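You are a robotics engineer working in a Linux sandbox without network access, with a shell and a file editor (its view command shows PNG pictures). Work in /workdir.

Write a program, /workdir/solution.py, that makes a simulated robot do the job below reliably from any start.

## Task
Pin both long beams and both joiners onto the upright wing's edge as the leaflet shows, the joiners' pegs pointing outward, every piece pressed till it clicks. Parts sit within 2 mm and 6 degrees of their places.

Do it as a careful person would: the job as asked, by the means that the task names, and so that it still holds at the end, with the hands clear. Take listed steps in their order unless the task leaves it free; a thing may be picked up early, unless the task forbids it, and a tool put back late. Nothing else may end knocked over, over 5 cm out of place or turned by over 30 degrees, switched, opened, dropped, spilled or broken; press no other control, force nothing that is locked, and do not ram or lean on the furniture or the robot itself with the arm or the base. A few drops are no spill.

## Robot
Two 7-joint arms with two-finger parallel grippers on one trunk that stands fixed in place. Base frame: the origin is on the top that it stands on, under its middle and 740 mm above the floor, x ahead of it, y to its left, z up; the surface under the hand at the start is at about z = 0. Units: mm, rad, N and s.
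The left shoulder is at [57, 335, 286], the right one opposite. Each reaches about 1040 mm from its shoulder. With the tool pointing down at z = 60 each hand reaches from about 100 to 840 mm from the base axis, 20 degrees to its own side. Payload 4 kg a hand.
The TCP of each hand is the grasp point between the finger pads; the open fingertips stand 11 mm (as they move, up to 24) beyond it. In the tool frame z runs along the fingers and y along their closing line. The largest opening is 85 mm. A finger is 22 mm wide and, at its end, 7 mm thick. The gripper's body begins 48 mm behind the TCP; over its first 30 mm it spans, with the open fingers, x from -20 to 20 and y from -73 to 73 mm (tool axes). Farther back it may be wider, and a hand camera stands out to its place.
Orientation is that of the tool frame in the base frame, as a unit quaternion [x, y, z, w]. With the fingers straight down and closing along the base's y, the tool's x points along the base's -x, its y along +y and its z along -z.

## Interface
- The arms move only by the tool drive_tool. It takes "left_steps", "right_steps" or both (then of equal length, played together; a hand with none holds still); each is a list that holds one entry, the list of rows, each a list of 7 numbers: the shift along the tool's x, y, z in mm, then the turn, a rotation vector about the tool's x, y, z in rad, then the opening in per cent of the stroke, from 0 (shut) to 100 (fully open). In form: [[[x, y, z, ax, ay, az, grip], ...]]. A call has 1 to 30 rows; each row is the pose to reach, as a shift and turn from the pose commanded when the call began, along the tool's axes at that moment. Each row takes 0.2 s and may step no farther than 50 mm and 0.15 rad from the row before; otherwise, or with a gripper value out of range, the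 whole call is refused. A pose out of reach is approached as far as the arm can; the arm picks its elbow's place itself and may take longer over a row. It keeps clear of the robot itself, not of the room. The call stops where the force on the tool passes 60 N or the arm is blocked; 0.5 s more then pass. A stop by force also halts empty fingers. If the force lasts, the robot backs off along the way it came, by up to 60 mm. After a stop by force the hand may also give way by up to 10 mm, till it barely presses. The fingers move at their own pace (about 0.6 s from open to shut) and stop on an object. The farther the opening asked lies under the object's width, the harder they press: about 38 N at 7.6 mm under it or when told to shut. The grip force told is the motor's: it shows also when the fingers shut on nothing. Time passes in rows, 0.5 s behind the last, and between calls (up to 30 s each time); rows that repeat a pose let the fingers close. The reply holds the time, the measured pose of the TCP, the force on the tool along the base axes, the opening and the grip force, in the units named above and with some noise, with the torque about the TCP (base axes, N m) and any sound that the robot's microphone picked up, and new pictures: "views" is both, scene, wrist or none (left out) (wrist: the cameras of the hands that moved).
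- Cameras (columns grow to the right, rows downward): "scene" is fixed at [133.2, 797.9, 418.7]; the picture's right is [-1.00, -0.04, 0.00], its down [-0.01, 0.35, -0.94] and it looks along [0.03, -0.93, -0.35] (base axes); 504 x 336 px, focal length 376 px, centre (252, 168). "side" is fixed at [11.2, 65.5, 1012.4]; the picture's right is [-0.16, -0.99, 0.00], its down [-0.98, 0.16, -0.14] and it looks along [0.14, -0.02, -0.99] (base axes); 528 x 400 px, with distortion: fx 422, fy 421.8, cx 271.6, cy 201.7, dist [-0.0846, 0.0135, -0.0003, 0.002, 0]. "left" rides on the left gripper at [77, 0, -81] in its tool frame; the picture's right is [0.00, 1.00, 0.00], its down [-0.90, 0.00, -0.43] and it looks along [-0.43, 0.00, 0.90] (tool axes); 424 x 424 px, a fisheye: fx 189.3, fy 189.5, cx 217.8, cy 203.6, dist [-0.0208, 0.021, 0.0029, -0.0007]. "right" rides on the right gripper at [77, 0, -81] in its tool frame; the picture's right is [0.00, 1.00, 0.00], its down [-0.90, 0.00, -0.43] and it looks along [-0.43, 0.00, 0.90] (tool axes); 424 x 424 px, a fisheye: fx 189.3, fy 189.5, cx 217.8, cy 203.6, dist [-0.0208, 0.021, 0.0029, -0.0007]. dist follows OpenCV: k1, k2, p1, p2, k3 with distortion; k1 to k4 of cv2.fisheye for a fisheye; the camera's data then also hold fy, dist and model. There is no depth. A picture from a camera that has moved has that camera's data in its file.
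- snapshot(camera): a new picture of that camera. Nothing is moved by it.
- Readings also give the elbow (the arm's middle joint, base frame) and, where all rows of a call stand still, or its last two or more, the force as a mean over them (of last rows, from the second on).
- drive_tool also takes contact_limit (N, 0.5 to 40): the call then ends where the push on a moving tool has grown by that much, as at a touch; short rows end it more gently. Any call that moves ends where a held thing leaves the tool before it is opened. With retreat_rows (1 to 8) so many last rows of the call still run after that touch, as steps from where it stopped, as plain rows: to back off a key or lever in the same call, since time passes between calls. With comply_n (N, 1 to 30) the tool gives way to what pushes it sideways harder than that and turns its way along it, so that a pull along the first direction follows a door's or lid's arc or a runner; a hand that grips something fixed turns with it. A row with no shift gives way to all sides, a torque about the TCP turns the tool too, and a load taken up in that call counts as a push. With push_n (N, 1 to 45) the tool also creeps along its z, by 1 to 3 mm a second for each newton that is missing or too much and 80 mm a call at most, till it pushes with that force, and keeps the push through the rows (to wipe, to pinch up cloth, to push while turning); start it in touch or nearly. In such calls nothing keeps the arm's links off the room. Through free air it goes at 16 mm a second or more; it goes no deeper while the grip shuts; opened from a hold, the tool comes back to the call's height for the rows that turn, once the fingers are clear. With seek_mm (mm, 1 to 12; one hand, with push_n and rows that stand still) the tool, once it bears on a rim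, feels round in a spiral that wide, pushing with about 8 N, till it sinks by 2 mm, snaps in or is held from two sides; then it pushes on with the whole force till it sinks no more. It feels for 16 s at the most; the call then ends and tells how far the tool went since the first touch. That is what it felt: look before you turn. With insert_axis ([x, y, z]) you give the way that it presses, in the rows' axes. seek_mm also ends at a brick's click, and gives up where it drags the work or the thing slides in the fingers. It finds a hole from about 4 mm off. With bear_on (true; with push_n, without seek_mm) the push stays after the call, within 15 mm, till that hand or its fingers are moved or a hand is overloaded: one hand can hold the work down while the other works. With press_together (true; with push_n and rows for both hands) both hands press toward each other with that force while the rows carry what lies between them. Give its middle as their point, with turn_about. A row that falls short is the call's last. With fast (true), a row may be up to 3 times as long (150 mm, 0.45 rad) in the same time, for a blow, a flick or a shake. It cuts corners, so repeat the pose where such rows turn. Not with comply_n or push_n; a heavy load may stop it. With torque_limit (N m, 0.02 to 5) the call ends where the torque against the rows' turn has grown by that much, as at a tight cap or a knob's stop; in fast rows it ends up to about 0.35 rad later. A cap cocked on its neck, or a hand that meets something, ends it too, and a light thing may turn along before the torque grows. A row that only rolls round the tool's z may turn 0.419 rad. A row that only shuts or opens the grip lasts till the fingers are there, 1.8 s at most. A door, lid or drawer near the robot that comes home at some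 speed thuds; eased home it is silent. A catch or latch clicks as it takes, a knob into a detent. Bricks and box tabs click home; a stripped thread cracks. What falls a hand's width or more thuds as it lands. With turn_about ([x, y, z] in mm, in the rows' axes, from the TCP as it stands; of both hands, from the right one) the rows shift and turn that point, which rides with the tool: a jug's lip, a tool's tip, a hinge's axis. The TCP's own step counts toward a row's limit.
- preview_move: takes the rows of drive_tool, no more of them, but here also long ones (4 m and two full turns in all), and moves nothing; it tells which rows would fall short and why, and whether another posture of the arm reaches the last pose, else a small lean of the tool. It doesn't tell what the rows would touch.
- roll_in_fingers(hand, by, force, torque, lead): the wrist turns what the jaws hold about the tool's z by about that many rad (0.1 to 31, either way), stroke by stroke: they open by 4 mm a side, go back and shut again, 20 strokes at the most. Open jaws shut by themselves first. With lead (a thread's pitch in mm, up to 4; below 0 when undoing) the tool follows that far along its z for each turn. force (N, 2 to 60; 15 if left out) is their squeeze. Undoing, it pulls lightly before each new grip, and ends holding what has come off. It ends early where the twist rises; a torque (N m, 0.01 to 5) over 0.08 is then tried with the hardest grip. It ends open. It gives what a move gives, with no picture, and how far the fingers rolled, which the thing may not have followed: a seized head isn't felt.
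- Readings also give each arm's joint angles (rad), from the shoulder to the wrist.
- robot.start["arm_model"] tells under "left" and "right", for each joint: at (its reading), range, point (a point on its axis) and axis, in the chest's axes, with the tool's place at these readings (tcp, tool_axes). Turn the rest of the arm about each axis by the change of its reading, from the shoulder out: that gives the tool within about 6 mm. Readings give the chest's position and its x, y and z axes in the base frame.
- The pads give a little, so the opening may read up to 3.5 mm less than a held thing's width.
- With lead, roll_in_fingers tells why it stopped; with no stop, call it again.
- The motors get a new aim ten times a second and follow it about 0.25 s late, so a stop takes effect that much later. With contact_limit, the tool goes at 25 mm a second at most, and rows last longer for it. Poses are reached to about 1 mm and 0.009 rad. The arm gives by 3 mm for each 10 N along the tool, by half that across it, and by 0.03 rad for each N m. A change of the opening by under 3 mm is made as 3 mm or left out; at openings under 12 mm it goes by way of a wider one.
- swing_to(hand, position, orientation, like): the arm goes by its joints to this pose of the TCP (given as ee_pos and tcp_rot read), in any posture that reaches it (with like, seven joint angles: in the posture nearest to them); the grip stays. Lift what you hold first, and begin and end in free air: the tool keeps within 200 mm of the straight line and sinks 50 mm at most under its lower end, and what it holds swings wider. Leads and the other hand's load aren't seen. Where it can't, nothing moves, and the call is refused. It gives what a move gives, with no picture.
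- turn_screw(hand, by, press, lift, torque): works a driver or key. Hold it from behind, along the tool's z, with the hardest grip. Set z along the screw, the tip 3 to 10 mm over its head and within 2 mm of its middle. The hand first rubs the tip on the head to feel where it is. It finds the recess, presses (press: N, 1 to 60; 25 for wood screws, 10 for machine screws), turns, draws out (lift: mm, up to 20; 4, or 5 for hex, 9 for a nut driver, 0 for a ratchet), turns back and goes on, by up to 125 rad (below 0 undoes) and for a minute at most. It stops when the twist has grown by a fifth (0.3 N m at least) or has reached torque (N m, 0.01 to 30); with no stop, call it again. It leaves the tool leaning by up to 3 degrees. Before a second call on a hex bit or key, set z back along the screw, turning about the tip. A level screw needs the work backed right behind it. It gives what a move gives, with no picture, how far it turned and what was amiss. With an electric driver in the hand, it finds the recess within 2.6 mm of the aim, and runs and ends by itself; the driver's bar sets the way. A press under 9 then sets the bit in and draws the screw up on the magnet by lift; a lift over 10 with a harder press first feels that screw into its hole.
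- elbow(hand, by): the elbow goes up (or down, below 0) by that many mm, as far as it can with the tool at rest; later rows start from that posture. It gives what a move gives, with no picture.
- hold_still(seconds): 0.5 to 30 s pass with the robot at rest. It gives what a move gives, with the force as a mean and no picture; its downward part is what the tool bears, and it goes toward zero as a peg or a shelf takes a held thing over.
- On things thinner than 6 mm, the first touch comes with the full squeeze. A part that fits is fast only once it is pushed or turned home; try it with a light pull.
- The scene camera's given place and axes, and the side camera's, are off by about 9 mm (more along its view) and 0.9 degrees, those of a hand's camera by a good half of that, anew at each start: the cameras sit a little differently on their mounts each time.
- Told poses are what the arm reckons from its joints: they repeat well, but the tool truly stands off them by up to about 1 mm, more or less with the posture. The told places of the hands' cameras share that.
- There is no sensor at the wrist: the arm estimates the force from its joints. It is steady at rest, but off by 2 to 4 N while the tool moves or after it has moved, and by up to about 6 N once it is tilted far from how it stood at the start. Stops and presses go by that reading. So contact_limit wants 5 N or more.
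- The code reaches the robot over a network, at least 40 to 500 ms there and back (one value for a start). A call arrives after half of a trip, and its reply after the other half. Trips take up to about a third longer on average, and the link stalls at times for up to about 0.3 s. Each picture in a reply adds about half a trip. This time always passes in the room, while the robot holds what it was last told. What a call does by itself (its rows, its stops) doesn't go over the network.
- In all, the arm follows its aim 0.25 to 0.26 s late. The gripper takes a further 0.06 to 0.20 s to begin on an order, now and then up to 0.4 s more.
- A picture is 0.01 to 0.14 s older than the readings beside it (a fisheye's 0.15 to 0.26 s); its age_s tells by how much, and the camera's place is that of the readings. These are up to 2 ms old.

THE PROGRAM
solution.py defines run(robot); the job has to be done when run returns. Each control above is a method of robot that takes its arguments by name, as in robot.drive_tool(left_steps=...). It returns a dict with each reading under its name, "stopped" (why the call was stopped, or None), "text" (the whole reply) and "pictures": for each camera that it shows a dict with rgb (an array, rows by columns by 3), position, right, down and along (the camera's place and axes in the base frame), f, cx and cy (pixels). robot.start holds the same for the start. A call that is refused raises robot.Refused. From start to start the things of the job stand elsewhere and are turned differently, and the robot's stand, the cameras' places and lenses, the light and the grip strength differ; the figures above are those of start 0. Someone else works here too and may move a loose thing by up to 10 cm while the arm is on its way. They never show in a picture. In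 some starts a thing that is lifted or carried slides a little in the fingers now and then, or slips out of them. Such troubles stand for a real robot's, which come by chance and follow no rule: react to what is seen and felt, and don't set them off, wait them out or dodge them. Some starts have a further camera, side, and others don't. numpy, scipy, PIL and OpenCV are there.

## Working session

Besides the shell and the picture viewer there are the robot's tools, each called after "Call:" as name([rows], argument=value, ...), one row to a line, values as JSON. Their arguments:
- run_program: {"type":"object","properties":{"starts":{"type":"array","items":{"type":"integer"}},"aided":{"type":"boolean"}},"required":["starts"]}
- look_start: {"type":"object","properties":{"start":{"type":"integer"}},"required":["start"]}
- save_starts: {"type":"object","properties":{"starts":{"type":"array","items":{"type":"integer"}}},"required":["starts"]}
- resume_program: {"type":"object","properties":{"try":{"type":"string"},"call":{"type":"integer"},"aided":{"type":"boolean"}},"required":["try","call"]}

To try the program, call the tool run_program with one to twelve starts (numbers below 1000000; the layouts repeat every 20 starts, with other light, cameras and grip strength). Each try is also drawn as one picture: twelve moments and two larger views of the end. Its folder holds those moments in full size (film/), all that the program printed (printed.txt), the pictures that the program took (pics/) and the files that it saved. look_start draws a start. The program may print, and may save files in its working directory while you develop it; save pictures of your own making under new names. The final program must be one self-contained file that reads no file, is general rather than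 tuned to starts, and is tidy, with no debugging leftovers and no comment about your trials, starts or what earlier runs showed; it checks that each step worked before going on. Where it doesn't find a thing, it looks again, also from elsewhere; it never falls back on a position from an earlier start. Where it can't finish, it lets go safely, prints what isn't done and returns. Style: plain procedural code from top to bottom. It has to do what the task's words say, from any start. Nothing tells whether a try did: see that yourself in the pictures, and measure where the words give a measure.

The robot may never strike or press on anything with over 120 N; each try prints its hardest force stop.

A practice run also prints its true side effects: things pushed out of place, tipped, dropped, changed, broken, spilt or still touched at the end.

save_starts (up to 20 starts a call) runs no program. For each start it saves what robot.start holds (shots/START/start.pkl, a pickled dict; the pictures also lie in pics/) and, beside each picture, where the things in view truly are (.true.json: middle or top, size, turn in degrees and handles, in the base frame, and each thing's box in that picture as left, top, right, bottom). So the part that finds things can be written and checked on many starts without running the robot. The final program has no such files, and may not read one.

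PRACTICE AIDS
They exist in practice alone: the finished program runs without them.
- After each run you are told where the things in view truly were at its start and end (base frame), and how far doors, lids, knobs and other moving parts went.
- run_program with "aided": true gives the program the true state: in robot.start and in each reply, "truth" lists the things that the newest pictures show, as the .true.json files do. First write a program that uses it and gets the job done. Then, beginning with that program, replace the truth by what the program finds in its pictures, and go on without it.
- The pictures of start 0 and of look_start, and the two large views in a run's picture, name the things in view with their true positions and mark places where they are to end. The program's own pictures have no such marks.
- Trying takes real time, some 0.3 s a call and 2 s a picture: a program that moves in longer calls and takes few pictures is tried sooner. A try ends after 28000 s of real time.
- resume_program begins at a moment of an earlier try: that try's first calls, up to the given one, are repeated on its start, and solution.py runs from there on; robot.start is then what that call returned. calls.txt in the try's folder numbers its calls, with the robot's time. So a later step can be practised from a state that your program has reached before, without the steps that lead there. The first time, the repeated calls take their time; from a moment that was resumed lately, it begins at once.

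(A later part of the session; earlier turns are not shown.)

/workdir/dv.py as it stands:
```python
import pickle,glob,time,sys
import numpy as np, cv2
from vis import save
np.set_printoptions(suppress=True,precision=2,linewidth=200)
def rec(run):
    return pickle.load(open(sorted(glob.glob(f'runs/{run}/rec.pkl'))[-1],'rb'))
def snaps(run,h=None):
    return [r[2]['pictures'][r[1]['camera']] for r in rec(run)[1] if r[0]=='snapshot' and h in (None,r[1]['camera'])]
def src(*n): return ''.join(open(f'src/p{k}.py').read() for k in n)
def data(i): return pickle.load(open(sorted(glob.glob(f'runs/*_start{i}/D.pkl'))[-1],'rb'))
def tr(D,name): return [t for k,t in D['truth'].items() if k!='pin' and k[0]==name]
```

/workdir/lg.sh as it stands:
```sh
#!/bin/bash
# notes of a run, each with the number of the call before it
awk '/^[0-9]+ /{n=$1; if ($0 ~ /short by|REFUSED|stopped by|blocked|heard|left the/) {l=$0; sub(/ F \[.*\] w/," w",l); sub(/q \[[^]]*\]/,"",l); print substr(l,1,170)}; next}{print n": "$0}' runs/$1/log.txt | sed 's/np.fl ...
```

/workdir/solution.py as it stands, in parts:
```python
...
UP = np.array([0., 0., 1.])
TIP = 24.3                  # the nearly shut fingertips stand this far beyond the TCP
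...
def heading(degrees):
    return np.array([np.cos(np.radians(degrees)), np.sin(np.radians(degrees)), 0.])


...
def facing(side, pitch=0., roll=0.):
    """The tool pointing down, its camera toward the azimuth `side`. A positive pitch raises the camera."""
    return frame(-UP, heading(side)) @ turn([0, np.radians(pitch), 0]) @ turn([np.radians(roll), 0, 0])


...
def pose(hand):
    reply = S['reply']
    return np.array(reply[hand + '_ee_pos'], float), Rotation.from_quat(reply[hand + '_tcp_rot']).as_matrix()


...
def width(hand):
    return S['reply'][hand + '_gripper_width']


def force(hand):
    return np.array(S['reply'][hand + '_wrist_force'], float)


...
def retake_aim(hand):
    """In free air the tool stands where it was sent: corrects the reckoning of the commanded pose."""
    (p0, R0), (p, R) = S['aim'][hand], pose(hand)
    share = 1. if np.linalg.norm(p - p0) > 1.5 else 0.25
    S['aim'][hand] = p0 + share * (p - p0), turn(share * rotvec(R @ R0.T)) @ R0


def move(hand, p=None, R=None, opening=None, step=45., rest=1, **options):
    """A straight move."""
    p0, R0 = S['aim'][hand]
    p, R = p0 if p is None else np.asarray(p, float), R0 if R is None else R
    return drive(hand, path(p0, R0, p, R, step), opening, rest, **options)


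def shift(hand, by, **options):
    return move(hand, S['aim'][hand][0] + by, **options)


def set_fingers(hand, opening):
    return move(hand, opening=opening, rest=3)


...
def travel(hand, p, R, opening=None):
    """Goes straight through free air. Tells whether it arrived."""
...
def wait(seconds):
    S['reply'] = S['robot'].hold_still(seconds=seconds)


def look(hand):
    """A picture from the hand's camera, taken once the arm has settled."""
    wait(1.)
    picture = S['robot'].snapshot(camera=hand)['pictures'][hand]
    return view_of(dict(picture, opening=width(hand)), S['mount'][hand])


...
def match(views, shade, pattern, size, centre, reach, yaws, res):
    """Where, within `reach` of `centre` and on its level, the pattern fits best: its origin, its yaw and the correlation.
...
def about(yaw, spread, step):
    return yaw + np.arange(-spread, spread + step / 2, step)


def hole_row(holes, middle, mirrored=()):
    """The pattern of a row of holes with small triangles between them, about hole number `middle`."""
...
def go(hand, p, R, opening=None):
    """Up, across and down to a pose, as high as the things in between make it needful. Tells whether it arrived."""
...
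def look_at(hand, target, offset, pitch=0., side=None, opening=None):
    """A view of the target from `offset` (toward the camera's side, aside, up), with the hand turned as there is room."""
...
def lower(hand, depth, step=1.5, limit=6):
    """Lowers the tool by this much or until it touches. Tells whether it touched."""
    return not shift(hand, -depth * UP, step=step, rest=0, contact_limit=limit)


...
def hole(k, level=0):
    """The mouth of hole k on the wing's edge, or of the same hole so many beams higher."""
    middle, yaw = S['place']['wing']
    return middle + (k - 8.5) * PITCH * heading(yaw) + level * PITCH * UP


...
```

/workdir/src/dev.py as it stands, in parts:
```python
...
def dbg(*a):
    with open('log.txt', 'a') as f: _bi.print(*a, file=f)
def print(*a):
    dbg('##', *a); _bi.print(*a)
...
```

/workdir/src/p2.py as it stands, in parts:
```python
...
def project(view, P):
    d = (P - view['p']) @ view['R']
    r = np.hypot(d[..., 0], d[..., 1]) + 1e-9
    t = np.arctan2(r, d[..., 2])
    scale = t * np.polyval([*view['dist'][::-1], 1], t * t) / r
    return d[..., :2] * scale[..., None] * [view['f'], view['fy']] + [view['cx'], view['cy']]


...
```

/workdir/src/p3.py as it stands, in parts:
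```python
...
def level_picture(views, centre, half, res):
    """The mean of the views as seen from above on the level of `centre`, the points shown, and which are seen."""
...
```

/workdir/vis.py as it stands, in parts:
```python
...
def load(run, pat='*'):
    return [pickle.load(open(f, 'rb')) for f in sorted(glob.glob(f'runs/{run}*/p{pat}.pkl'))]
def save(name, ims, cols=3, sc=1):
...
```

```bash
cd /workdir && cat > t4.py <<'E'
from dv import *
exec(src(0,1,2,3,4,5))
D=data(9)
print([type(x) for x in D['parts'][0]], D['beams'][0].keys())
t,vs=D['parts'][0][0],D['parts'][0][1]
print(t, type(vs))
ims=[v['rgb'] for v in D['beams']]
for p in D['parts']:
    v=p[1] if isinstance(p[1],dict) else p[1][0]
    ims.append(v['rgb']); print(v['position'],v['along'])
save('tmp/a.png',ims,3,1.2)
for i in range(10):
    D=data(i)
    print(i,[(t['name'][:6],t['centre'],t['yaw']) for k,t in D['truth'].items() if k!='pin' and k[0] in('long beam','joiner','beam tray','upright wing')])
E
python3 t4.py
```

```text
[<class 'dict'>, <class 'dict'>] dict_keys(['position', 'right', 'down', 'along', 'f', 'cx', 'cy', 'fy', 'dist', 'model', 'age_s', 'rgb', 'opening', 'R', 'p'])
{'name': 'long beam', 'centre': [277.0, -310.0, 16.0], 'size': [119.0, 7.0, 8.0], 'yaw': -90.0, 'tilt': 0, 'foot_top_z': [12.0, 20.0]} <class 'dict'>
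[ 276.9 -309.5  126.5] [-0.    0.43 -0.9 ]
[ 316.7 -309.3  126.4] [-0.    0.43 -0.9 ]
[ 240.  -275.4  126.3] [-0.    0.43 -0.9 ]
[ 239.9 -345.1  125.6] [-0.    0.43 -0.9 ]
0 [('long b', [227.0, -260.0, 16.0], -90.0), ('long b', [267.0, -260.0, 16.0], -90.0), ('joiner', [190.0, -226.0, 16.0], -90.0), ('joiner', [190.0, -296.0, 16.0], -90.0), ('beam t', [230.0, -260.0, 7.0], -90.0), ('uprigh', [200.0, -10.0, 58.0], -90.0)]
1 [('long b', [226.0, -271.0, 16.0], -97.0), ('long b', [266.0, -275.0, 16.0], -97.0), ('joiner', [193.0, -233.0, 16.0], -96.0), ('joiner', [186.0, -303.0, 16.0], -96.0), ('beam t', [229.0, -271.0, 7.0], -96.0), ('uprigh', [200.0, -10.0, 58.0], -90.0)]
2 [('long b', [227.0, -310.0, 16.0], -90.0), ('long b', [267.0, -310.0, 16.0], -90.0), ('joiner', [190.0, -276.0, 16.0], -90.0), ('joiner', [190.0, -346.0, 16.0], -90.0), ('beam t', [230.0, -310.0, 7.0], -90.0), ('uprigh', [200.0, -60.0, 58.0], -90.0)]
3 [('long b', [275.0, -307.0, 16.0], -93.0), ('long b', [315.0, -309.0, 16.0], -93.0), ('joiner', [240.0, -271.0, 16.0], -93.0), ('joiner', [237.0, -341.0, 16.0], -93.0), ('beam t', [279.0, -307.0, 7.0], -93.0), ('uprigh', [250.0, -60.0, 58.0], -90.0)]
4 [('long b', [276.0, -160.0, 16.0], -90.0), ('long b', [316.0, -160.0, 16.0], -90.0), ('joiner', [240.0, -126.0, 16.0], -90.0), ('joiner', [240.0, -196.0, 16.0], -90.0), ('beam t', [280.0, -160.0, 7.0], -90.0), ('uprigh', [250.0, 90.0, 58.0], -90.0)]
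5 [('long b', [224.0, -339.0, 16.0], -100.0), ('long b', [264.0, -346.0, 16.0], -100.0), ('joiner', [194.0, -300.0, 16.0], -99.0), ('joiner', [182.0, -369.0, 16.0], -99.0), ('beam t', [228.0, -340.0, 7.0], -99.0), ('uprigh', [200.0, -60.0, 58.0], -90.0)]
6 [('long b', [277.0, -210.0, 16.0], -90.0), ('long b', [317.0, -210.0, 16.0], -90.0), ('joiner', [240.0, -176.0, 16.0], -90.0), ('joiner', [240.0, -246.0, 16.0], -90.0), ('beam t', [280.0, -210.0, 7.0], -90.0), ('uprigh', [250.0, 40.0, 58.0], -90.0)]
7 [('long b', [227.0, -210.0, 16.0], -90.0), ('long b', [267.0, -210.0, 16.0], -90.0), ('joiner', [190.0, -176.0, 16.0], -90.0), ('joiner', [190.0, -246.0, 16.0], -90.0), ('beam t', [230.0, -210.0, 7.0], -90.0), ('uprigh', [200.0, 40.0, 58.0], -90.0)]
8 [('long b', [277.0, -210.0, 16.0], -90.0), ('long b', [317.0, -210.0, 16.0], -90.0), ('joiner', [240.0, -176.0, 16.0], -90.0), ('joiner', [240.0, -246.0, 16.0], -90.0), ('beam t', [280.0, -210.0, 7.0], -90.0), ('uprigh', [250.0, 40.0, 58.0], -90.0)]
9 [('long b', [277.0, -310.0, 16.0], -90.0), ('long b', [317.0, -310.0, 16.0], -90.0), ('joiner', [240.0, -276.0, 16.0], -90.0), ('joiner', [240.0, -346.0, 16.0], -90.0), ('beam t', [280.0, -310.0, 7.0], -90.0), ('uprigh', [250.0, -60.0, 58.0], -90.0)]
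```

View /workdir/tmp/a.png

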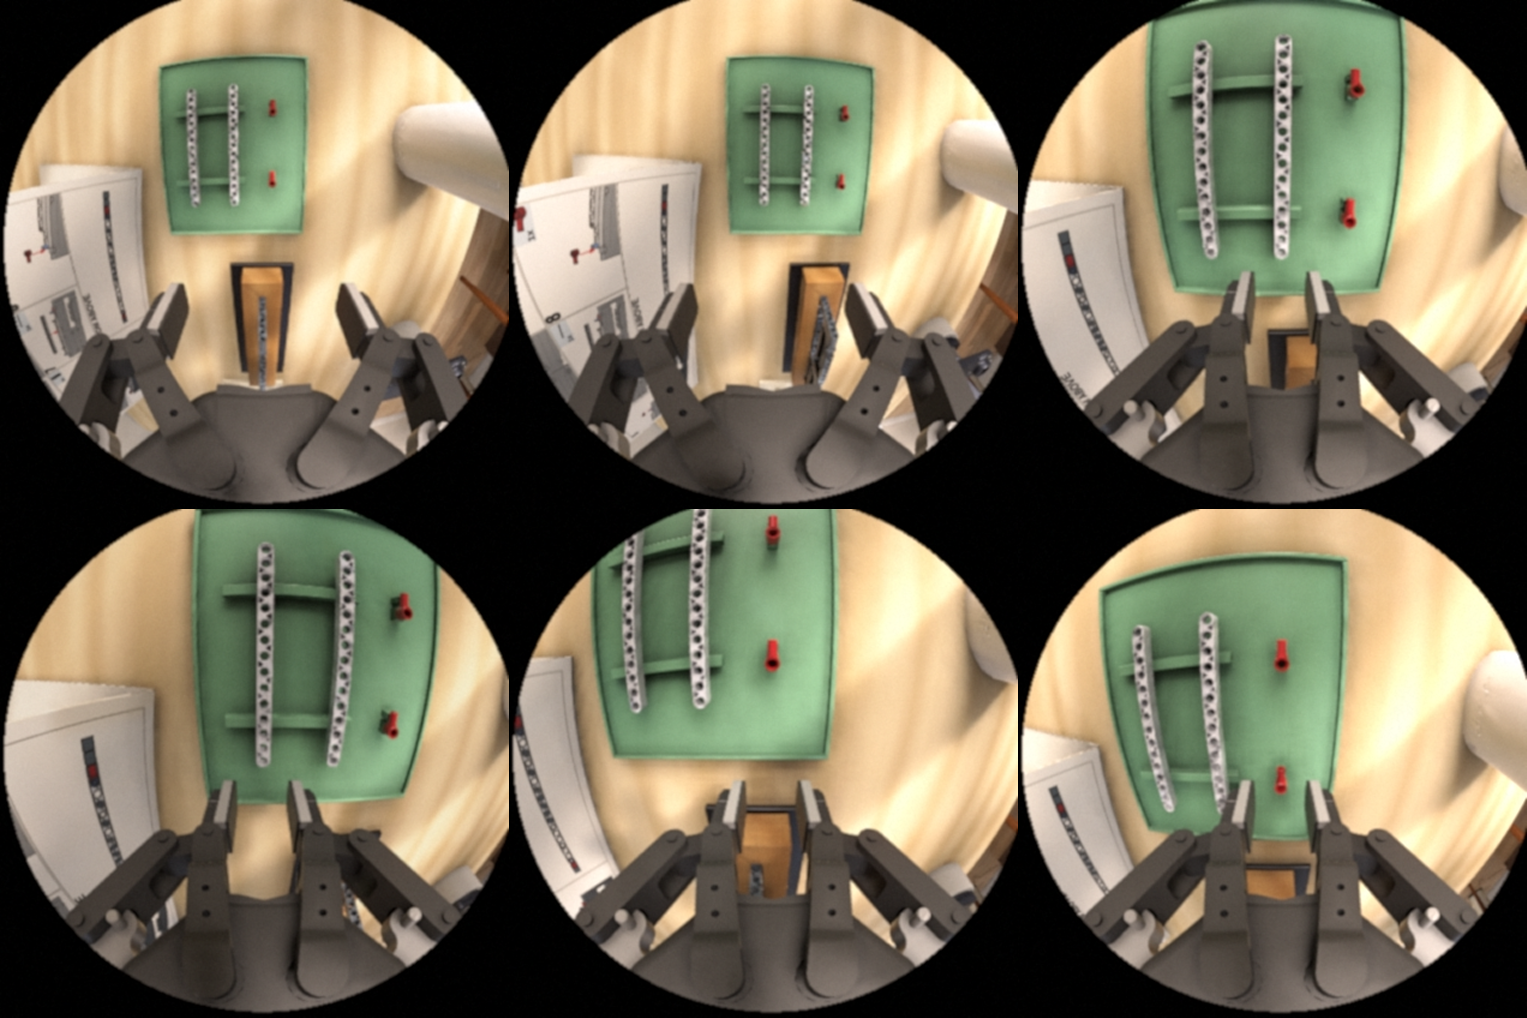

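```bash
cd /workdir && cat > t4.py <<'E'
from dv import *
exec(src(0,1,2,3,4,5))
ims=[]
for i in (9,1,5,0):
    D=data(i)
    for t,v in D['parts']:
        if t['name']=='joiner':
            rgb,P,seen=level_picture([v],np.array([*t['centre'][:2],18.]),(12,14),0.1)
            ims.append(rgb)
    t,v=D['parts'][0]
    rgb,P,seen=level_picture([v],np.array([*t['centre'][:2],20.]),(12,14),0.1)
    ims.append(rgb)
    rgb,P,seen=level_picture([v],np.array([*t['centre'][:2],20.])+[0,-52,0],(12,14),0.1)
    ims.append(rgb)
save('tmp/a.png',ims,4,1)
E
python3 t4.py
```

```text
(no output)
```

View /workdir/tmp/a.png

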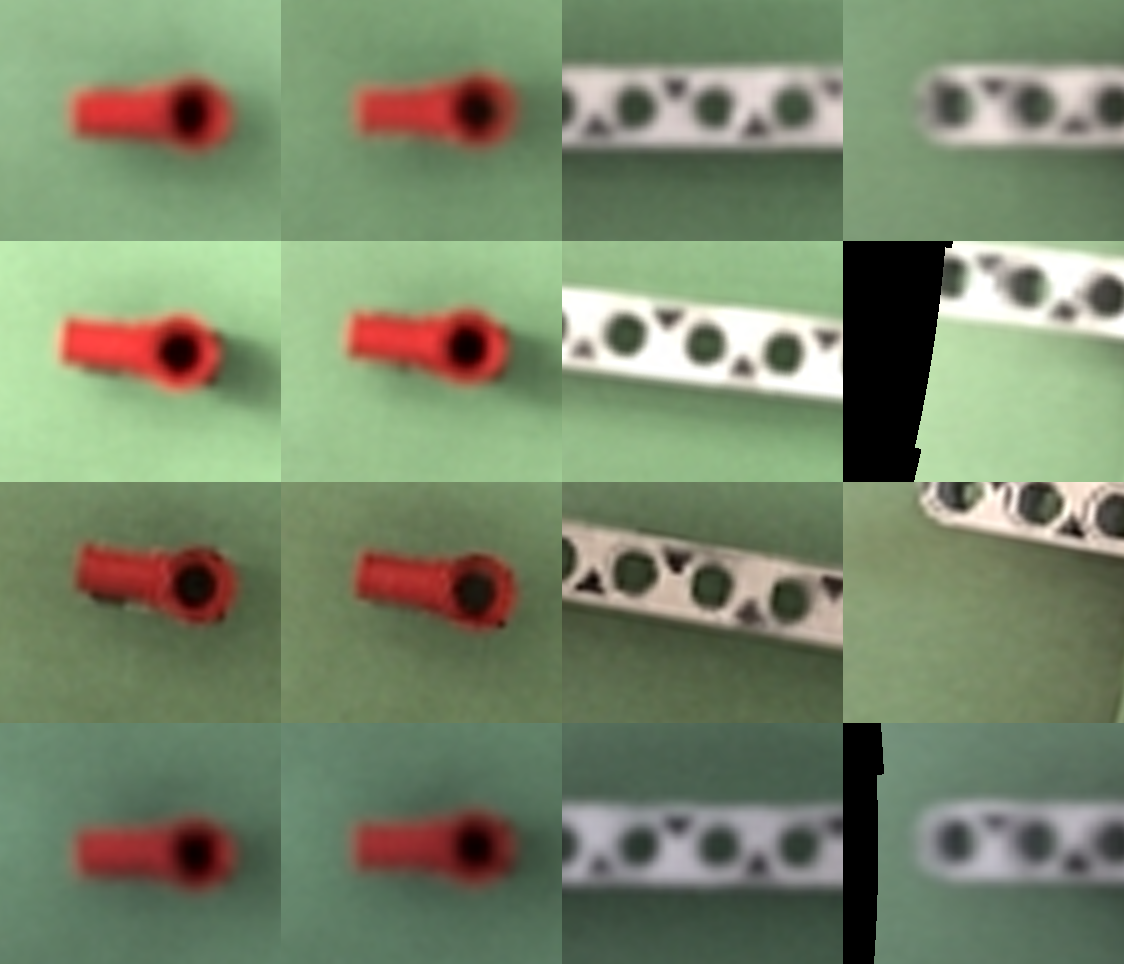

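```bash
cd /workdir && cat >> src/dev.py <<'E'
def ck(name):
    r = S['robot']; n = len(r.rec) + S.get('n0', 0)
    _pk.dump(({k: v for k, v in S.items() if k not in ('robot', 'pics', 'collars', 'views')}, n), open('ck_%d.pkl' % n, 'wb'))
    dbg('CK', name, n)
def restore(robot, run, n):
    d, n = _pk.load(open('/workdir/runs/%s/ck_%d.pkl' % (run, n), 'rb'))
    S.clear(); S.update(d); S.update(robot=robot, n0=n, pics=[])
def truth(name='', above=60):
    return [(t['name'], t['centre'], t['yaw'], t['tilt']) for t in S['robot'].snapshot(camera='left').get('truth', []) if name in t['name'] and t['centre'][2] > above and 'leaflet' not in t['name']]
E
cat > mkck.py <<'E'
import sys,os,pickle
run,N=sys.argv[1],int(sys.argv[2])
start,rec=pickle.load(open(f'runs/{run}/rec.pkl','rb'))
class Stop(BaseException): pass
class R:
    class Refused(Exception): pass
    def __init__(s): s.start=start; s.i=0
    def __getattr__(s,name):
        def call(**kw):
            if s.i>=N: raise Stop
            n,k,rep=rec[s.i]; s.i+=1
            assert n==name,(n,name,s.i)
            if isinstance(rep,str): raise s.Refused(rep)
            return rep
        return call
code=open(f'runs/{run}/solution.py').read()
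os.makedirs('tmp/rp',exist_ok=True); os.chdir('tmp/rp')
g={}; exec(code,g)
try: g['_run'](R())
except Stop: pass
S=g['S']
pickle.dump(({k: v for k, v in S.items() if k not in ('robot', 'pics', 'collars', 'views')}, N), open(f'/workdir/runs/{run}/ck_{N}.pkl','wb'))
print(S['place'])
E
time python3 mkck.py 023_start9 435
cat > t4.py <<'E'
from dv import *
exec(src(0,1,2,3,4,5))
def joiner_top(a, b):
    r = np.hypot(a, b)
    return (r > 2.3) & ((r < 3.8) | (a > 0) & (a < 12) & (np.abs(b) < 2.4)), (a > -6) & (a < 14.5) & (np.abs(b) < 6)
def red(rgb): return (rgb[..., 0] - rgb[..., 1]) / (rgb[...,1].mean() + 30)
for i in range(10):
    D=data(i)
    for v in D['beams'][:1]:
        t0=time.time()
        m,y,s=match([v],darkness,hole_row(range(15),7),(60,4),v['p']*[1,1,0]+20*UP,130,about(-90,90,1.5),1.)
        print(i,'rough beam',m,y,round(s,2),v['p'],round(time.time()-t0,1),end=' ')
        m,y,s=match([v],red,joiner_top,(15,6),v['p']*[1,1,0]+18*UP,130,about(-90,180,15),1.)
        print('joiner',m,y,round(s,2))
    for t,v in D['parts']:
        c=np.array([*t['centre'][:2],20.])
        if t['name']=='joiner':
            c=c-4.15*heading(t['yaw'])
            m,y,s=match([v],red,joiner_top,(15,6),c-2*UP,4,about(t['yaw'],15,1),0.1)
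        else: m,y,s=match([v],darkness,hole_row(range(15),7),(60,4),c,3,about(t['yaw'],3,0.2),0.1)
        print('    ',t['name'][:4],(m-c)[:2],round(y-t['yaw'],1),round(s,2),end='')
    print()
E
python3 t4.py
```

```text
{'leaflet': (array([415., -87.,   8.]), np.float64(-99.0)), 'wing': (array([248.68019037, -55.25060922, 102.        ]), np.float64(-89.75)), 'pin tray': (array([269.2290354 , 180.59927863,  19.        ]), np.float64(-90.0))}
0 rough beam [ 267.5  -258.72   20.  ] -90.0 0.63 [ 200.5  -256.72  233.85] 0.7 joiner [ 190.5  -290.72   18.  ] -90.0 0.84
     long [0.2 1.5] -0.4 0.78     long [0.  1.6] -0.4 0.78     join [1.  1.4] -1.0 0.91     join [0.4 1.2] -1.0 0.92
1 rough beam [ 263.85 -275.3    20.  ] -97.5 0.71 [ 202.85 -254.3   226.29] 0.7 joiner [ 191.85 -228.3    18.  ] -90.0 0.84
     long [-1.8  0.2] 0.2 0.78     long [-2.6 -0.4] 0.2 0.78     join [-1.3 -0.1] 0.0 0.94     join [-1.9  0.5] 0.0 0.94
2 rough beam [ 265.44 -311.08   20.  ] -90.0 0.64 [ 194.44 -311.08  230.74] 0.7 joiner [ 189.44 -343.08   18.  ] -90.0 0.88
     long [-0.9 -0.1] -0.2 0.79     long [-1.6 -0.1] -0.2 0.79     join [-1.1 -0.1] -1.0 0.92     join [-0.7 -0.3] -1.0 0.92
3 rough beam [ 315.54 -309.3    20.  ] -93.0 0.69 [ 249.54 -313.3   238.87] 0.8 joiner [ 240.54 -268.3    18.  ] -90.0 0.87
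     long [-0.1  0.1] -0.4 0.79     long [-0.4  0. ] -0.4 0.82     join [ 0.2 -0.3] -1.0 0.95     join [-0.5 -0.6] 0.0 0.95
4 rough beam [ 276.57 -159.5    20.  ] -90.0 0.68 [ 248.57 -152.5   228.14] 0.8 joiner [ 239.57 -121.5    18.  ] -90.0 0.86
     long [-0.3  0.9] -0.4 0.74     long [-1.   1.4] -0.2 0.78     join [-1.2  1.3] 0.0 0.94     join [-1.5  0.8] 1.0 0.95
5 rough beam [ 262.03 -345.34   20.  ] -100.5 0.76 [ 203.03 -312.34  232.81] 0.8 joiner [ 193.03 -295.34   18.  ] -105.0 0.88
     long [-1.7  1. ] 0.0 0.79     long [-2.3  1.5] 0.2 0.8     join [-2.3  1.5] -1.0 0.96     join [-1.7  1.4] 0.0 0.96
6 rough beam [ 276.57 -209.93   20.  ] -90.0 0.72 [ 249.57 -210.93  232.18] 0.8 joiner [ 239.57 -171.93   18.  ] -90.0 0.84
     long [-0.4  0.6] -0.2 0.81     long [-0.4 -0.2] -0.4 0.82     join [-0.2 -0.4] 0.0 0.94     join [0.3 0. ] -1.0 0.95
7 rough beam [ 266.89 -223.87   20.  ] -90.0 0.67 [ 206.89 -205.87  220.77] 0.8 joiner [ 190.89 -239.87   18.  ] -90.0 0.84
     long [-0.5  1.5] -0.4 0.77     long [-0.6  1.5] -0.4 0.78     join [0.1 1.8] 1.0 0.95     join [0.8 2.2] 0.0 0.95
8 rough beam [ 317.31 -210.24   20.  ] -90.0 0.75 [ 242.31 -205.24  230.72] 0.8 joiner [ 241.31 -242.24   18.  ] -90.0 0.86
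     long [-0.2 -0.2] -0.4 0.78     long [-0.3 -0.3] -0.4 0.79     join [0.2 0.2] -2.0 0.96     join [ 0.5 -0.2] -2.0 0.96
9 rough beam [ 275.28 -309.62   20.  ] -90.0 0.64 [ 250.28 -310.62  236.17] 0.8 joiner [ 239.28 -271.62   18.  ] -90.0 0.82
     long [-1.3  1.1] -0.2 0.76     long [-1.6  1.3] -0.2 0.76     join [-0.6  1. ] -1.0 0.91     join [-1.   1.5] 0.0 0.92
real	0m16.287s
user	0m18.410s
sys	0m1.038s
```

```bash
cd /workdir && cat > ex15.py <<'E'


def beam_top(a, b):
    value, _ = hole_row(range(15), 7)(a, b)
    beyond = np.hypot(np.maximum(np.abs(a) - 56, 0), b) > 3.7
    return np.where(beyond, 0.4, value), (np.abs(a) < 72) & (np.abs(b) < 3.5)


def hand_view(hand, view):
    p, R = pose(hand)
    F = R * [1, -1, -1]
    return dict(view, p=F.T @ (view['p'] - p), R=F.T @ view['R'])


def run(robot):
    restore(robot, '023_start9', 435)
    h = 'left'
    wing = S['place']['wing']
    view = look_at(h, wing[0] * [1, 1, 0] + 250 * heading(wing[1]), (0, 0, 230), side=-90)
    middle, yaw, score = match([view], darkness, beam_top, (72, 4), view['p'] * [1, 1, 0] + 20 * UP, 130, about(-90, 90, 1.5), 1.)
    dbg('rough', middle, yaw, score)
    view = look_at(h, middle, (0, 0, 115), side=yaw, opening=16)
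    middle, yaw, score = match([view], darkness, beam_top, (72, 4), middle, 4, about(yaw, 2, 0.1), 0.2)
    dbg('fine', middle, yaw, score, truth('beam', 0))
    R = facing(yaw)
    g = 4
    p = middle + (g - 7) * 8 * heading(yaw) + (TIP - 6.5) * UP
    go(h, p + 25 * UP, R, 16); travel(h, p + 10 * UP, R); wait(0.5)
    dbg('touch', lower(h, 10, 3)); wait(0.5)
    S['pics'].append(hand_view(h, look(h)))
    set_fingers(h, 0)
    dbg('closed', pose(h)[0] - p, force(h), width(h), truth('beam', 0))
    move(h, p + 40 * UP, step=8); retake_aim(h)
    S['pics'].append(hand_view(h, look(h)))
    dbg(truth('beam', 0))
    S['load'][h] = np.array([(x, 0, TIP + 2) for x in range(-40, 90, 10)], float)
    R = facing(wing[1])
    p = hole(g, 1) + (TIP - 6.5) * UP
    go(h, p + 28 * UP + 14 * R[:, 1], R)
    S['pics'].append(look(h))
    go(h, p + 28 * UP - 14 * R[:, 1], R)
    S['pics'].append(look(h))
    S['pics'].append(hand_view(h, S['pics'][-1]))
    dbg(match(S['pics'][-3:-1], darkness, hole_row([1,2,3,4,5,12,13,14,15,16], 8.5, range(7)), (73, 4), wing[0], 4, about(wing[1], 2, 0.1), 0.2), wing, truth())
    ck('beam over wing')
    import pickle; pickle.dump(S['pics'], open('V.pkl', 'wb'))
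E
cat src/p[0-6].py ex15.py src/dev.py > solution.py
```

```text
(no output)
```

Call:
resume_program(try="023_start9", call=435, aided=true)

```text
start 9: the program ran to its end; ended at 890 s after 31 calls; force stops 0; side effects: wing beam1 is still touched; picture: runs/024_start9/film.png
truly, at the start (base frame, mm): long pin middle [289.0, 287.0, 3.0], turned 52.0 degrees; long pin middle [203.0, 274.0, 3.0], turned 146.0 degrees; short pin middle [222.0, 219.0, 8.0], turned -110.0 degrees; short pin middle [245.0, 89.0, 3.0], turned 133.0 degrees; short pin middle [273.0, 241.0, 8.0], turned 138.0 degrees; long beam middle [277.0, -310.0, 16.0], turned -90.0 degrees; long beam middle [317.0, -310.0, 16.0], turned -90.0 degrees; joiner middle [240.0, -276.0, 16.0], turned -90.0 degrees; wing leaflet middle [515.0, -104.0, 133.0], turned -101.0 degrees; upright wing middle [250.0, -60.0, 58.0], turned -90.0 degrees; slotted holder middle [250.0, -60.0, 19.0], turned -90.0 degrees; pin tray middle [270.0, 180.0, 10.0], turned -90.0 degrees; beam tray middle [280.0, -310.0, 7.0], turned -90.0 degrees
truly, at the end (base frame, mm): long pin middle [250.0, -124.0, 106.0], turned -102.0 degrees; short pin middle [250.0, -76.0, 101.0], turned -2.0 degrees; short pin middle [250.0, -36.0, 102.0], turned 19.0 degrees; long beam middle [277.0, -310.0, 16.0], turned -90.0 degrees; long beam middle [263.0, -45.0, 134.0], turned -90.0 degrees; joiner middle [240.0, -276.0, 16.0], turned -90.0 degrees; upright wing middle [250.0, -60.0, 58.0], turned -90.0 degrees; slotted holder middle [250.0, -60.0, 19.0], turned -90.0 degrees; pin tray middle [270.0, 181.0, 10.0], turned -90.0 degrees; wing leaflet middle [515.0, -104.0, 133.0], turned -101.0 degrees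; beam tray middle [280.0, -310.0, 7.0], turned -90.0 degrees
```

```bash
cd /workdir && ./lg.sh 024_start9; cat > t4.py <<'E'
from dv import *
exec(src(0,1,2,3,4,5))
V=pickle.load(open('runs/024_start9/V.pkl','rb'))
save('tmp/a.png',[v['rgb'][:330] for v in V[:4]],2,1.6)
E
python3 t4.py
```

```text
3: rough [ 314.47359734 -308.3348708 20. ] -90.0 0.61269647
7: fine [ 315.07359734 -308.7348708 20. ] -90.0 0.79469097 [('long beam', [277.0, -310.0, 16.0], -90.0, 0), ('long beam', [317.0, -310.0, 16.0], -90.0, 0), ('beam tray', [280.0, -310.0, 7.0], -90.0, 0)]
11: touch False
16: closed [-0.27359734 0.2348708 0.5 ] [-1. 1.2 0.2] 7.6 [('long beam', [277.0, -310.0, 16.0], -90.0, 0), ('long beam', [315.0, -310.0, 16.0], -90.0, 0), ('beam tray', [280.0, -310.0, 7.0], -90.0, 0)]
20: [('long beam', [277.0, -310.0, 16.0], -90.0, 0), ('long beam', [315.0, -310.0, 55.0], -90.0, 0), ('beam tray', [280.0, -310.0, 7.0], -90.0, 0)]
31: (array([248.28019037, -54.65060922, 102. ]), (-89.75), np.float32(0.47908616)) (array([248.68019037, -55.25060922, 102. ]), (-89.75)) [('long pin', [250.0, -124.0, 106.0], -102.0, 2), ('long pin', [250.0, 12.0, 106.0], -162.0, 2), ('short pin', [250.0, -76.0, 101.0], -2.0, 179), ('short pin', [250.0, -36.0, 102.0], 19.0, 180), ('long beam', [263.0, -45.0, 134.0], -90.0, 0)]
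31: CK beam over wing 466
```

View /workdir/tmp/a.png

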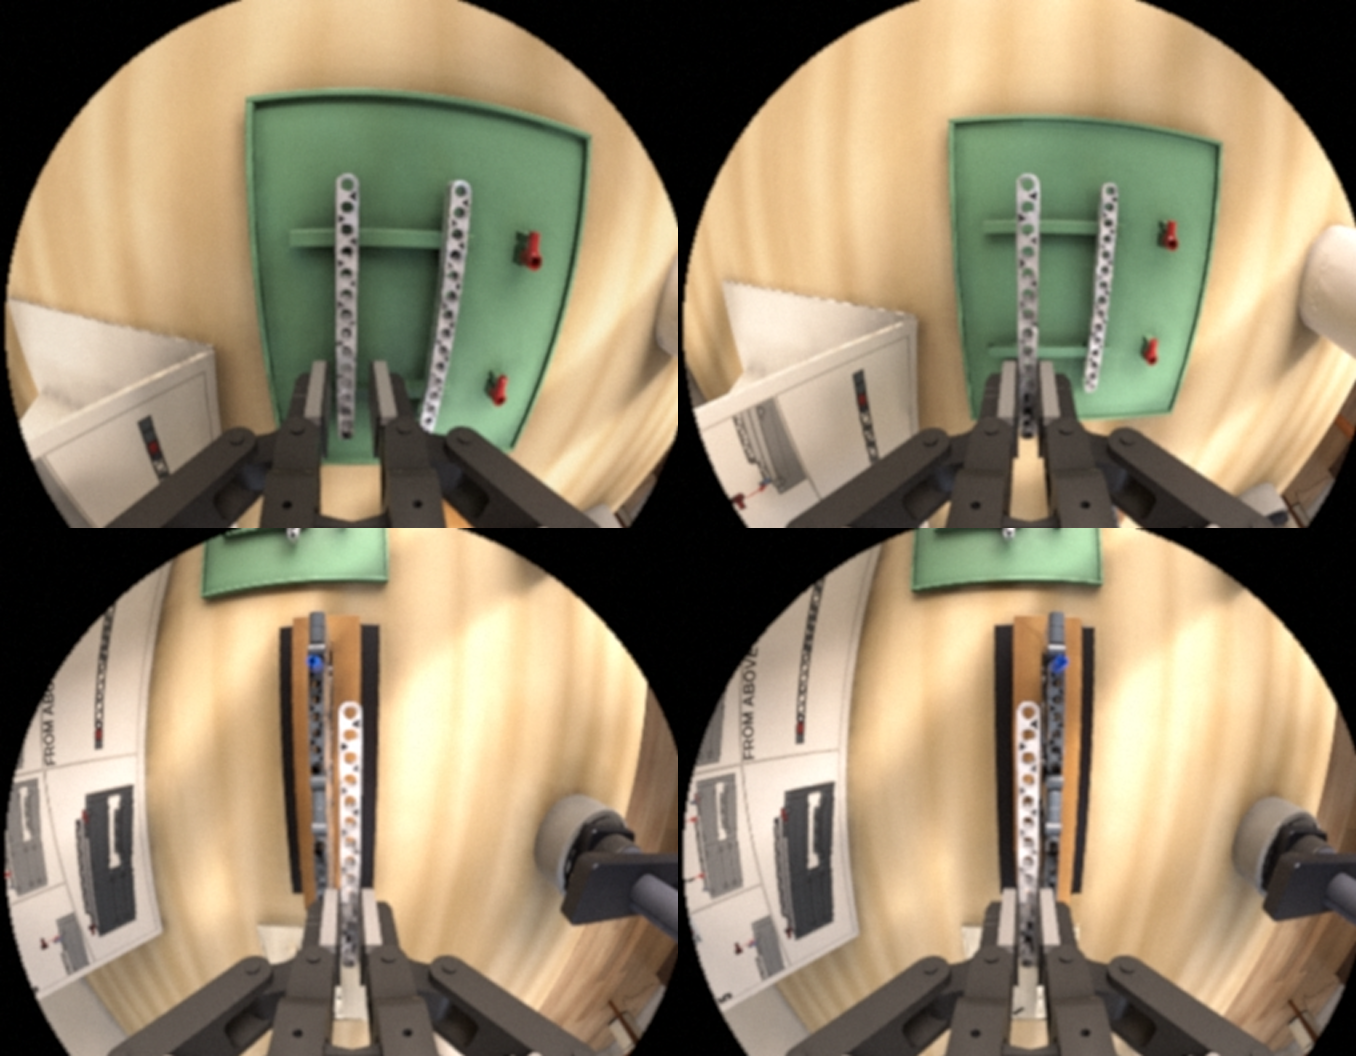

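```bash
cd /workdir && cat > t4.py <<'E'
from dv import *
exec(src(0,1,2,3,4,5)); exec(open('ex15.py').read())
V=pickle.load(open('runs/024_start9/V.pkl','rb'))
for v in (V[0],V[1],V[4]):
    for dz in (-1,0,1):
        print(dz,match([v], darkness, beam_top, (72, 4), np.array([24,0,-(TIP-6.5)+dz]), 3, about(0, 1.5, 0.1), 0.1))
E
python3 t4.py
cat > ex16.py <<'E'


def run(robot):
    restore(robot, '024_start9', 466)
    h = 'left'
    wing = S['place']['wing']
    R = facing(wing[1])
    p = hole(4, 1) + (TIP - 6.5) * UP + [0.8, 0.3, 0]
    travel(h, p + 20 * UP, R); wait(1)
    rel = lambda: ((S['aim'][h][0] - p).round(1)[2], (pose(h)[0] - p).round(1), force(h), S['reply'][h + '_wrist_torque'], width(h), truth('beam') + truth('long pin'))
    dbg(*rel())
    for i in range(24):
        shift(h, -1 * UP); wait(0.5)
        dbg(*rel())
        if force(h)[2] > 30: break
    ck('x')
E
cat src/p[0-6].py ex16.py src/dev.py > solution.py
```

```text
-1 (array([ 24.4,   0.1, -18.8]), np.float64(1.3322676295501878e-15), np.float32(0.5868008))
0 (array([ 24.6,   0.1, -17.8]), np.float64(1.3322676295501878e-15), np.float32(0.57877135))
1 (array([ 24.8,   0.1, -16.8]), np.float64(1.3322676295501878e-15), np.float32(0.5593721))
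-1 (array([ 24.1,  -1.4, -18.8]), np.float64(0.700000000000002), np.float32(0.58224005))
0 (array([ 24.3,  -1.4, -17.8]), np.float64(0.700000000000002), np.float32(0.5807094))
1 (array([ 24.6,  -1.4, -16.8]), np.float64(0.700000000000002), np.float32(0.5657033))
-1 (array([ 23.8,  -1.6, -18.8]), np.float64(0.3000000000000016), np.float32(0.4835199))
0 (array([ 24. ,  -1.6, -17.8]), np.float64(0.3000000000000016), np.float32(0.47403124))
1 (array([ 24.2,  -1.6, -16.8]), np.float64(0.4000000000000017), np.float32(0.45460752))
```

Call:
resume_program(try="024_start9", call=466, aided=true)

```text
start 9: the program ran to its end; ended at 978 s after 100 calls; force stops 0; side effects: wing beam1 is still touched; picture: runs/025_start9/film.png
truly, at the start (base frame, mm): long pin middle [289.0, 287.0, 3.0], turned 52.0 degrees; long pin middle [203.0, 274.0, 3.0], turned 146.0 degrees; short pin middle [222.0, 219.0, 8.0], turned -110.0 degrees; short pin middle [245.0, 89.0, 3.0], turned 133.0 degrees; short pin middle [273.0, 241.0, 8.0], turned 138.0 degrees; long beam middle [277.0, -310.0, 16.0], turned -90.0 degrees; long beam middle [317.0, -310.0, 16.0], turned -90.0 degrees; joiner middle [240.0, -276.0, 16.0], turned -90.0 degrees; wing leaflet middle [515.0, -104.0, 133.0], turned -101.0 degrees; upright wing middle [250.0, -60.0, 58.0], turned -90.0 degrees; slotted holder middle [250.0, -60.0, 19.0], turned -90.0 degrees; pin tray middle [270.0, 180.0, 10.0], turned -90.0 degrees; beam tray middle [280.0, -310.0, 7.0], turned -90.0 degrees
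truly, at the end (base frame, mm): long pin middle [250.0, -124.0, 106.0], turned -102.0 degrees; long pin middle [250.0, 12.0, 106.0], turned -162.0 degrees; short pin middle [250.0, -76.0, 101.0], turned -2.0 degrees; long beam middle [277.0, -310.0, 16.0], turned -90.0 degrees; long beam middle [250.0, -45.0, 107.0], turned -90.0 degrees; upright wing middle [250.0, -60.0, 58.0], turned -90.0 degrees; slotted holder middle [250.0, -60.0, 19.0], turned -90.0 degrees; pin tray middle [270.0, 181.0, 10.0], turned -90.0 degrees; wing leaflet middle [515.0, -104.0, 133.0], turned -101.0 degrees; beam tray middle [280.0, -310.0, 7.0], turned -90.0 degrees
```

```bash
cd /workdir && ./lg.sh 025_start9 | sed "s/'long beam', //; s/'long pin', //g; s/\.0//g"
```

```text
4: 20.1 [-0.1 -0.2 20.5] [-1. -0.3 -0.9] [08, -0.15, -04] 7.2 [([250, -45, 126], -90, 0), ([250, -124, 106], -102, 2)]
8: 19.1 [-0.1 -0.2 19.4] [-0.8 0.1 0. ] [01, -02, 0.14] 7.2 [([250, -45, 125], -90, 0), ([250, -124, 106], -102, 2)]
12: 18.1 [-0.1 -0.1 18.5] [-0.9 0. 0.2] [08, 05, 0.14] 7.2 [([250, -45, 124], -90, 0), ([250, -124, 106], -102, 2)]
16: 17.1 [-0.1 -0.1 17.2] [-0.9 -0.1 0.3] [0.18, -02, 0.11] 7.2 [([250, -45, 123], -90, 0), ([250, -124, 106], -102, 2)]
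20: 16.1 [-0. -0.1 16.2] [-1.4 0.1 0.2] [08, -0.15, 09] 7.2 [([250, -45, 122], -90, 0), ([250, -124, 106], -102, 2)]
24: 15.1 [-0. -0.3 15.4] [-1. 0.1 0. ] [02, -0.15, 0.14] 7.2 [([250, -45, 121], -90, 0), ([250, -124, 106], -102, 2)]
28: 14.1 [-0.1 -0.1 14.3] [-1.2 0. 0.2] [-06, -0.24, 0.18] 7.2 [([250, -45, 120], -90, 0), ([250, -124, 106], -102, 2)]
32: 13.1 [-0. -0.2 13.3] [-1.3 -0.5 0.3] [0.11, -0.22, 0.21] 7.2 [([250, -45, 119], -90, 0), ([250, -124, 106], -102, 2)]
36: 12.1 [ 0.1 -0.2 12.1] [-1.6 0. 0.3] [06, -0.24, 0.19] 7.2 [([250, -45, 117], -90, 0), ([250, -124, 106], -102, 2)]
40: 11.1 [-0. -0.2 11.1] [-1.7 0. 0.7] [07, -0.17, 08] 7.2 [([250, -45, 116], -90, 0), ([250, -124, 106], -102, 2)]
44: 10.1 [ 0.1 -0.2 10.1] [-2.1 0.3 0.2] [-03, -0.29, 0.1] 7.2 [([250, -45, 115], -90, 0), ([250, -124, 106], -102, 2)]
48: 9.1 [-0.2 -0. 9.1] [-2.2 -0.1 0. ] [01, -0.25, 0.15] 7.2 [([250, -45, 114], -90, 0), ([250, -124, 106], -102, 2)]
52: 8.1 [-0.1 -0. 8.1] [-1.8 -0.2 -0.3] [08, -0.2, 0.14] 7.2 [([250, -45, 113], -90, 0), ([250, -124, 106], -102, 2)]
56: 7.1 [ 0.2 -0.1 7.1] [-2.2 0.2 -0.2] [02, -0.3, 0.11] 7.2 [([250, -45, 112], -90, 0), ([250, -124, 106], -102, 2)]
60: 6.1 [ 0.1 -0. 6.5] [-2.5 0.8 1. ] [-05, -0.28, 04] 7.2 [([250, -45, 112], -90, 0), ([250, -124, 106], -102, 2)]
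64: 5.1 [ 0.2 -0. 5.5] [-2.1 0. -0.1] [05, -0.22, 07] 7.2 [([250, -44, 111], -90, 0), ([250, -124, 106], -102, 2), ([250, 12, 106], -162, 2)]
68: 4.1 [0.1 0.1 4.4] [-2.1 -0.4 -0.6] [02, -0.27, 08] 7.2 [([250, -44, 110], -90, 0), ([250, -124, 106], -102, 2), ([250, 12, 106], -162, 2)]
72: 3.1 [ 0.2 -0. 3.4] [-1.7 -0.7 -0.9] [0.16, -0.21, 07] 7.2 [([250, -44, 109], -90, 0), ([250, -124, 106], -102, 2), ([250, 12, 106], -162, 2)]
76: 2.1 [-0.1 0.3 2.3] [-1.9 -0.5 -1. ] [0.13, -0.23, 02] 7.2 [([250, -44, 108], -90, 0), ([250, -124, 106], -102, 2), ([250, 12, 106], -162, 2)]
80: 1.1 [0.2 0.2 1.8] [-1. 0. 0.3] [08, -0.21, 04] 7.2 [([250, -44, 107], -90, 0), ([250, -124, 106], -102, 2), ([250, 12, 106], -162, 2)]
84: 0.1 [0.2 0.2 1.8] [-1.4 0. 1.8] [0.15, -0.21, 05] 7.2 [([250, -44, 107], -90, 0), ([250, -124, 106], -102, 2), ([250, 12, 106], -162, 2)]
88: -0.9 [0.2 0.2 1.8] [-1.5 0.7 3.9] [0.14, -0.19, 04] 7.2 [([250, -44, 107], -90, 0), ([250, -124, 106], -102, 2), ([250, 12, 106], -162, 1)]
92: -1.9 [0.3 0.2 1.7] [-1.8 1.5 6.4] [0.11, -0.2, 03] 7.2 [([250, -44, 107], -90, 0), ([250, -124, 106], -102, 2), ([250, 12, 106], -162, 1)]
96: -2.9 [0.4 0.1 1.6] [-2. 2.1 8.8] [0.13, -0.19, 02] 7.2 [([250, -45, 107], -90, 0), ([250, -124, 106], -102, 2), ([250, 12, 106], -162, 1)]
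100: -3.9 [0.5 0.1 1.6] [-2.1 2.7 11.1] [0.13, -0.15, 01] 7.2 [([250, -45, 107], -90, 0), ([250, -124, 106], -102, 2), ([250, 12, 106], -162, 1)]
100: CK x 566
```

```bash
cd /workdir && cat > ex16.py <<'E'


def run(robot):
    restore(robot, '025_start9', 566)
    h = 'left'
    wing = S['place']['wing']
    R = facing(wing[1])
    p = hole(4, 1) + (TIP - 6.5) * UP + [0.8, 0.3, 0]
    rel = lambda: ((S['aim'][h][0] - p).round(1)[2], (pose(h)[0] - p).round(1), force(h), width(h), truth('beam'))
    for i in range(14):
        shift(h, -1 * UP)
        dbg(*rel())
        if force(h)[2] > 36: break
    dbg(robot.snapshot(camera='left')['truth'])
    ck('x')
E
cat src/p[0-6].py ex16.py src/dev.py > solution.py
```

```text
(no output)
```

Call:
resume_program(try="025_start9", call=566, aided=true)

```text
start 9: the program ran to its end; ended at 1003 s after 29 calls; force stops 0; side effects: wing beam1 is still touched; picture: runs/026_start9/film.png
truly, at the start (base frame, mm): long pin middle [289.0, 287.0, 3.0], turned 52.0 degrees; long pin middle [203.0, 274.0, 3.0], turned 146.0 degrees; short pin middle [222.0, 219.0, 8.0], turned -110.0 degrees; short pin middle [245.0, 89.0, 3.0], turned 133.0 degrees; short pin middle [273.0, 241.0, 8.0], turned 138.0 degrees; long beam middle [277.0, -310.0, 16.0], turned -90.0 degrees; long beam middle [317.0, -310.0, 16.0], turned -90.0 degrees; joiner middle [240.0, -276.0, 16.0], turned -90.0 degrees; wing leaflet middle [515.0, -104.0, 133.0], turned -101.0 degrees; upright wing middle [250.0, -60.0, 58.0], turned -90.0 degrees; slotted holder middle [250.0, -60.0, 19.0], turned -90.0 degrees; pin tray middle [270.0, 180.0, 10.0], turned -90.0 degrees; beam tray middle [280.0, -310.0, 7.0], turned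 -90.0 degrees
truly, at the end (base frame, mm): long pin middle [251.0, -124.0, 106.0], turned -102.0 degrees; long pin middle [251.0, 12.0, 105.0], turned -161.0 degrees; short pin middle [251.0, -76.0, 101.0], turned -2.0 degrees; long beam middle [277.0, -310.0, 16.0], turned -90.0 degrees; long beam middle [251.0, -44.0, 106.0], turned -90.0 degrees; upright wing middle [250.0, -60.0, 58.0], turned -90.0 degrees; slotted holder middle [250.0, -60.0, 19.0], turned -90.0 degrees; pin tray middle [270.0, 181.0, 10.0], turned -90.0 degrees; wing leaflet middle [515.0, -104.0, 133.0], turned -101.0 degrees; beam tray middle [280.0, -310.0, 7.0], turned -90.0 degrees
```

```bash
cd /workdir && ./lg.sh 026_start9 | sed "s/'long beam', //; s/'long pin', //g; s/\.0\b//g" | cut -c1-1200
```

```text
2: -4.9 [0.5 0.2 1.6] [-2.3 3.4 13.6] 7.2 [([251, -45, 107], -90, 0)]
4: -5.9 [0.7 0.2 1.3] [-2.3 3.9 15.4] 7.2 [([251, -45, 107], -90, 1)]
5 drL 983 2 [249.9, -18.6, 128.1] w 7.6 q heard: snap
6: -6.9 [0.6 0.4 0.3] [-2.5 3.5 15.7] 7.6 [([251, -44, 106], -90, 0)]
8: -7.9 [0.8 0.4 0.3] [-2.6 4.1 18.4] 7.6 [([251, -44, 106], -90, 0)]
10: -8.9 [0.4 0.4 0.3] [-2.1 5.1 20.7] 7.6 [([250, -44, 106], -90, 0)]
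12: -9.9 [0.5 0.4 0.2] [-2.3 5.6 23.5] 7.6 [([250, -44, 106], -90, 0)]
14: -10.9 [0.5 0.3 0.2] [-2.2 6.3 25.9] 7.6 [([250, -44, 106], -90, 0)]
16: -11.9 [0.8 0.3 0.2] [-3.2 6.4 28.3] 7.2 [([251, -44, 106], -90, 0)]
18: -12.9 [ 0.6 0.2 -0.2] [-2.5 7. 29.7] 7.6 [([250, -44, 106], -90, 0)]
20: -13.9 [ 0.8 0.2 -0.2] [-3.2 6.9 30.7] 7.2 [([251, -44, 106], -90, 0)]
22: -14.9 [ 0.6 -0.1 -0.7] [-2.8 7.6 32.2] 7.6 [([250, -44, 106], -90, 0)]
24: -15.9 [ 1.1 -0.1 -2.3] [-3.2 6.7 31.6] 7.2 [([251, -44, 106], -90, 1)]
26: -16.9 [ 0.4 -0.3 -2.2] [-2.7 5.6 31.6] 7.6 [([250, -44, 106], -90, 0)]
28: -17.9 [ 0.7 -0.3 -2.2] [-3.3 5.9 33.8] 7.6 [([251, -44, 106], -90, 0)]
29: [{'name': 'centre': [251, -124, 106], 'size': [6, 6, 24], 'yaw': -102, 'tilt': 1, 'foot_top_z': [94, 118]}, {'name': 'centre': [251, 12, 105], 'size': [6, 6, 24], 'yaw': -161, 'tilt': 1, 'foot_top_z': [93, 117]}, {'name': 'short pin', 'centre': [251, -76, 101], 'size': [6, 6, 16], 'yaw': -2, 'tilt': 179, 'foot_top_z': [93, 109]}, {'name': 'centre': [277, -310, 16], 'size': [119, 7, 8], 'yaw': -90, 'tilt': 0, 'foot_top_z': [12, 20]}, {'name': 'long beam', 'centre': [251, -44, 106], 'size': [119, 7, 8], 'yaw': -90, 'tilt': 0, 'foot_top_z': [102, 110]}, {'name': 'upright wing', 'centre': [250, -60, 58], 'size': [183, 8, 88], 'yaw': -90, 'tilt': 0, 'foot_top_z': [14, 102]}, {'name': 'slotted holder', 'centre': [250, -60, 19], 'size': [232, 76, 38], 'yaw': -90, 'tilt': 0, 'foot_top_z': [0, 38]}, {'name': 'pin tray', 'centre': [270, 181, 10], 'size': [170, 120, 19], 'yaw': -90, 'tilt': 0, 'foot_top_z': [0, 19]}, {'name': 'wing leaflet', 'centre': [515, -104, 133], 'size': [420, 193, 265], 'yaw': -101, 'tilt': 0, 'foot_top_z': [0, 265]}, {'name': 'beam tray', 'centre': [280, -310, 7], 'size': [190, 150, 14], 'yaw': -90, 'tilt':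 0, 'foot_top_z': [0, 14]}]
29: CK x 595
```

```bash
cd /workdir && cat > t4.py <<'E'
from dv import *
exec(src(0,1,2,3,4,5))
ims=[]
for i in (1,5,3,8):
    D=data(i)
    js=[t for t,v in D['parts'] if t['name']=='joiner']
    for (t,v),j in zip(D['parts'][:2],js):
        c=project(v,np.array(j['centre'],float))
        ims.append(cv2.getRectSubPix(v['rgb'],(50,50),tuple(map(float,c))))
save('tmp/a.png',ims,4,6)
E
python3 t4.py
```

```text
(no output)
```

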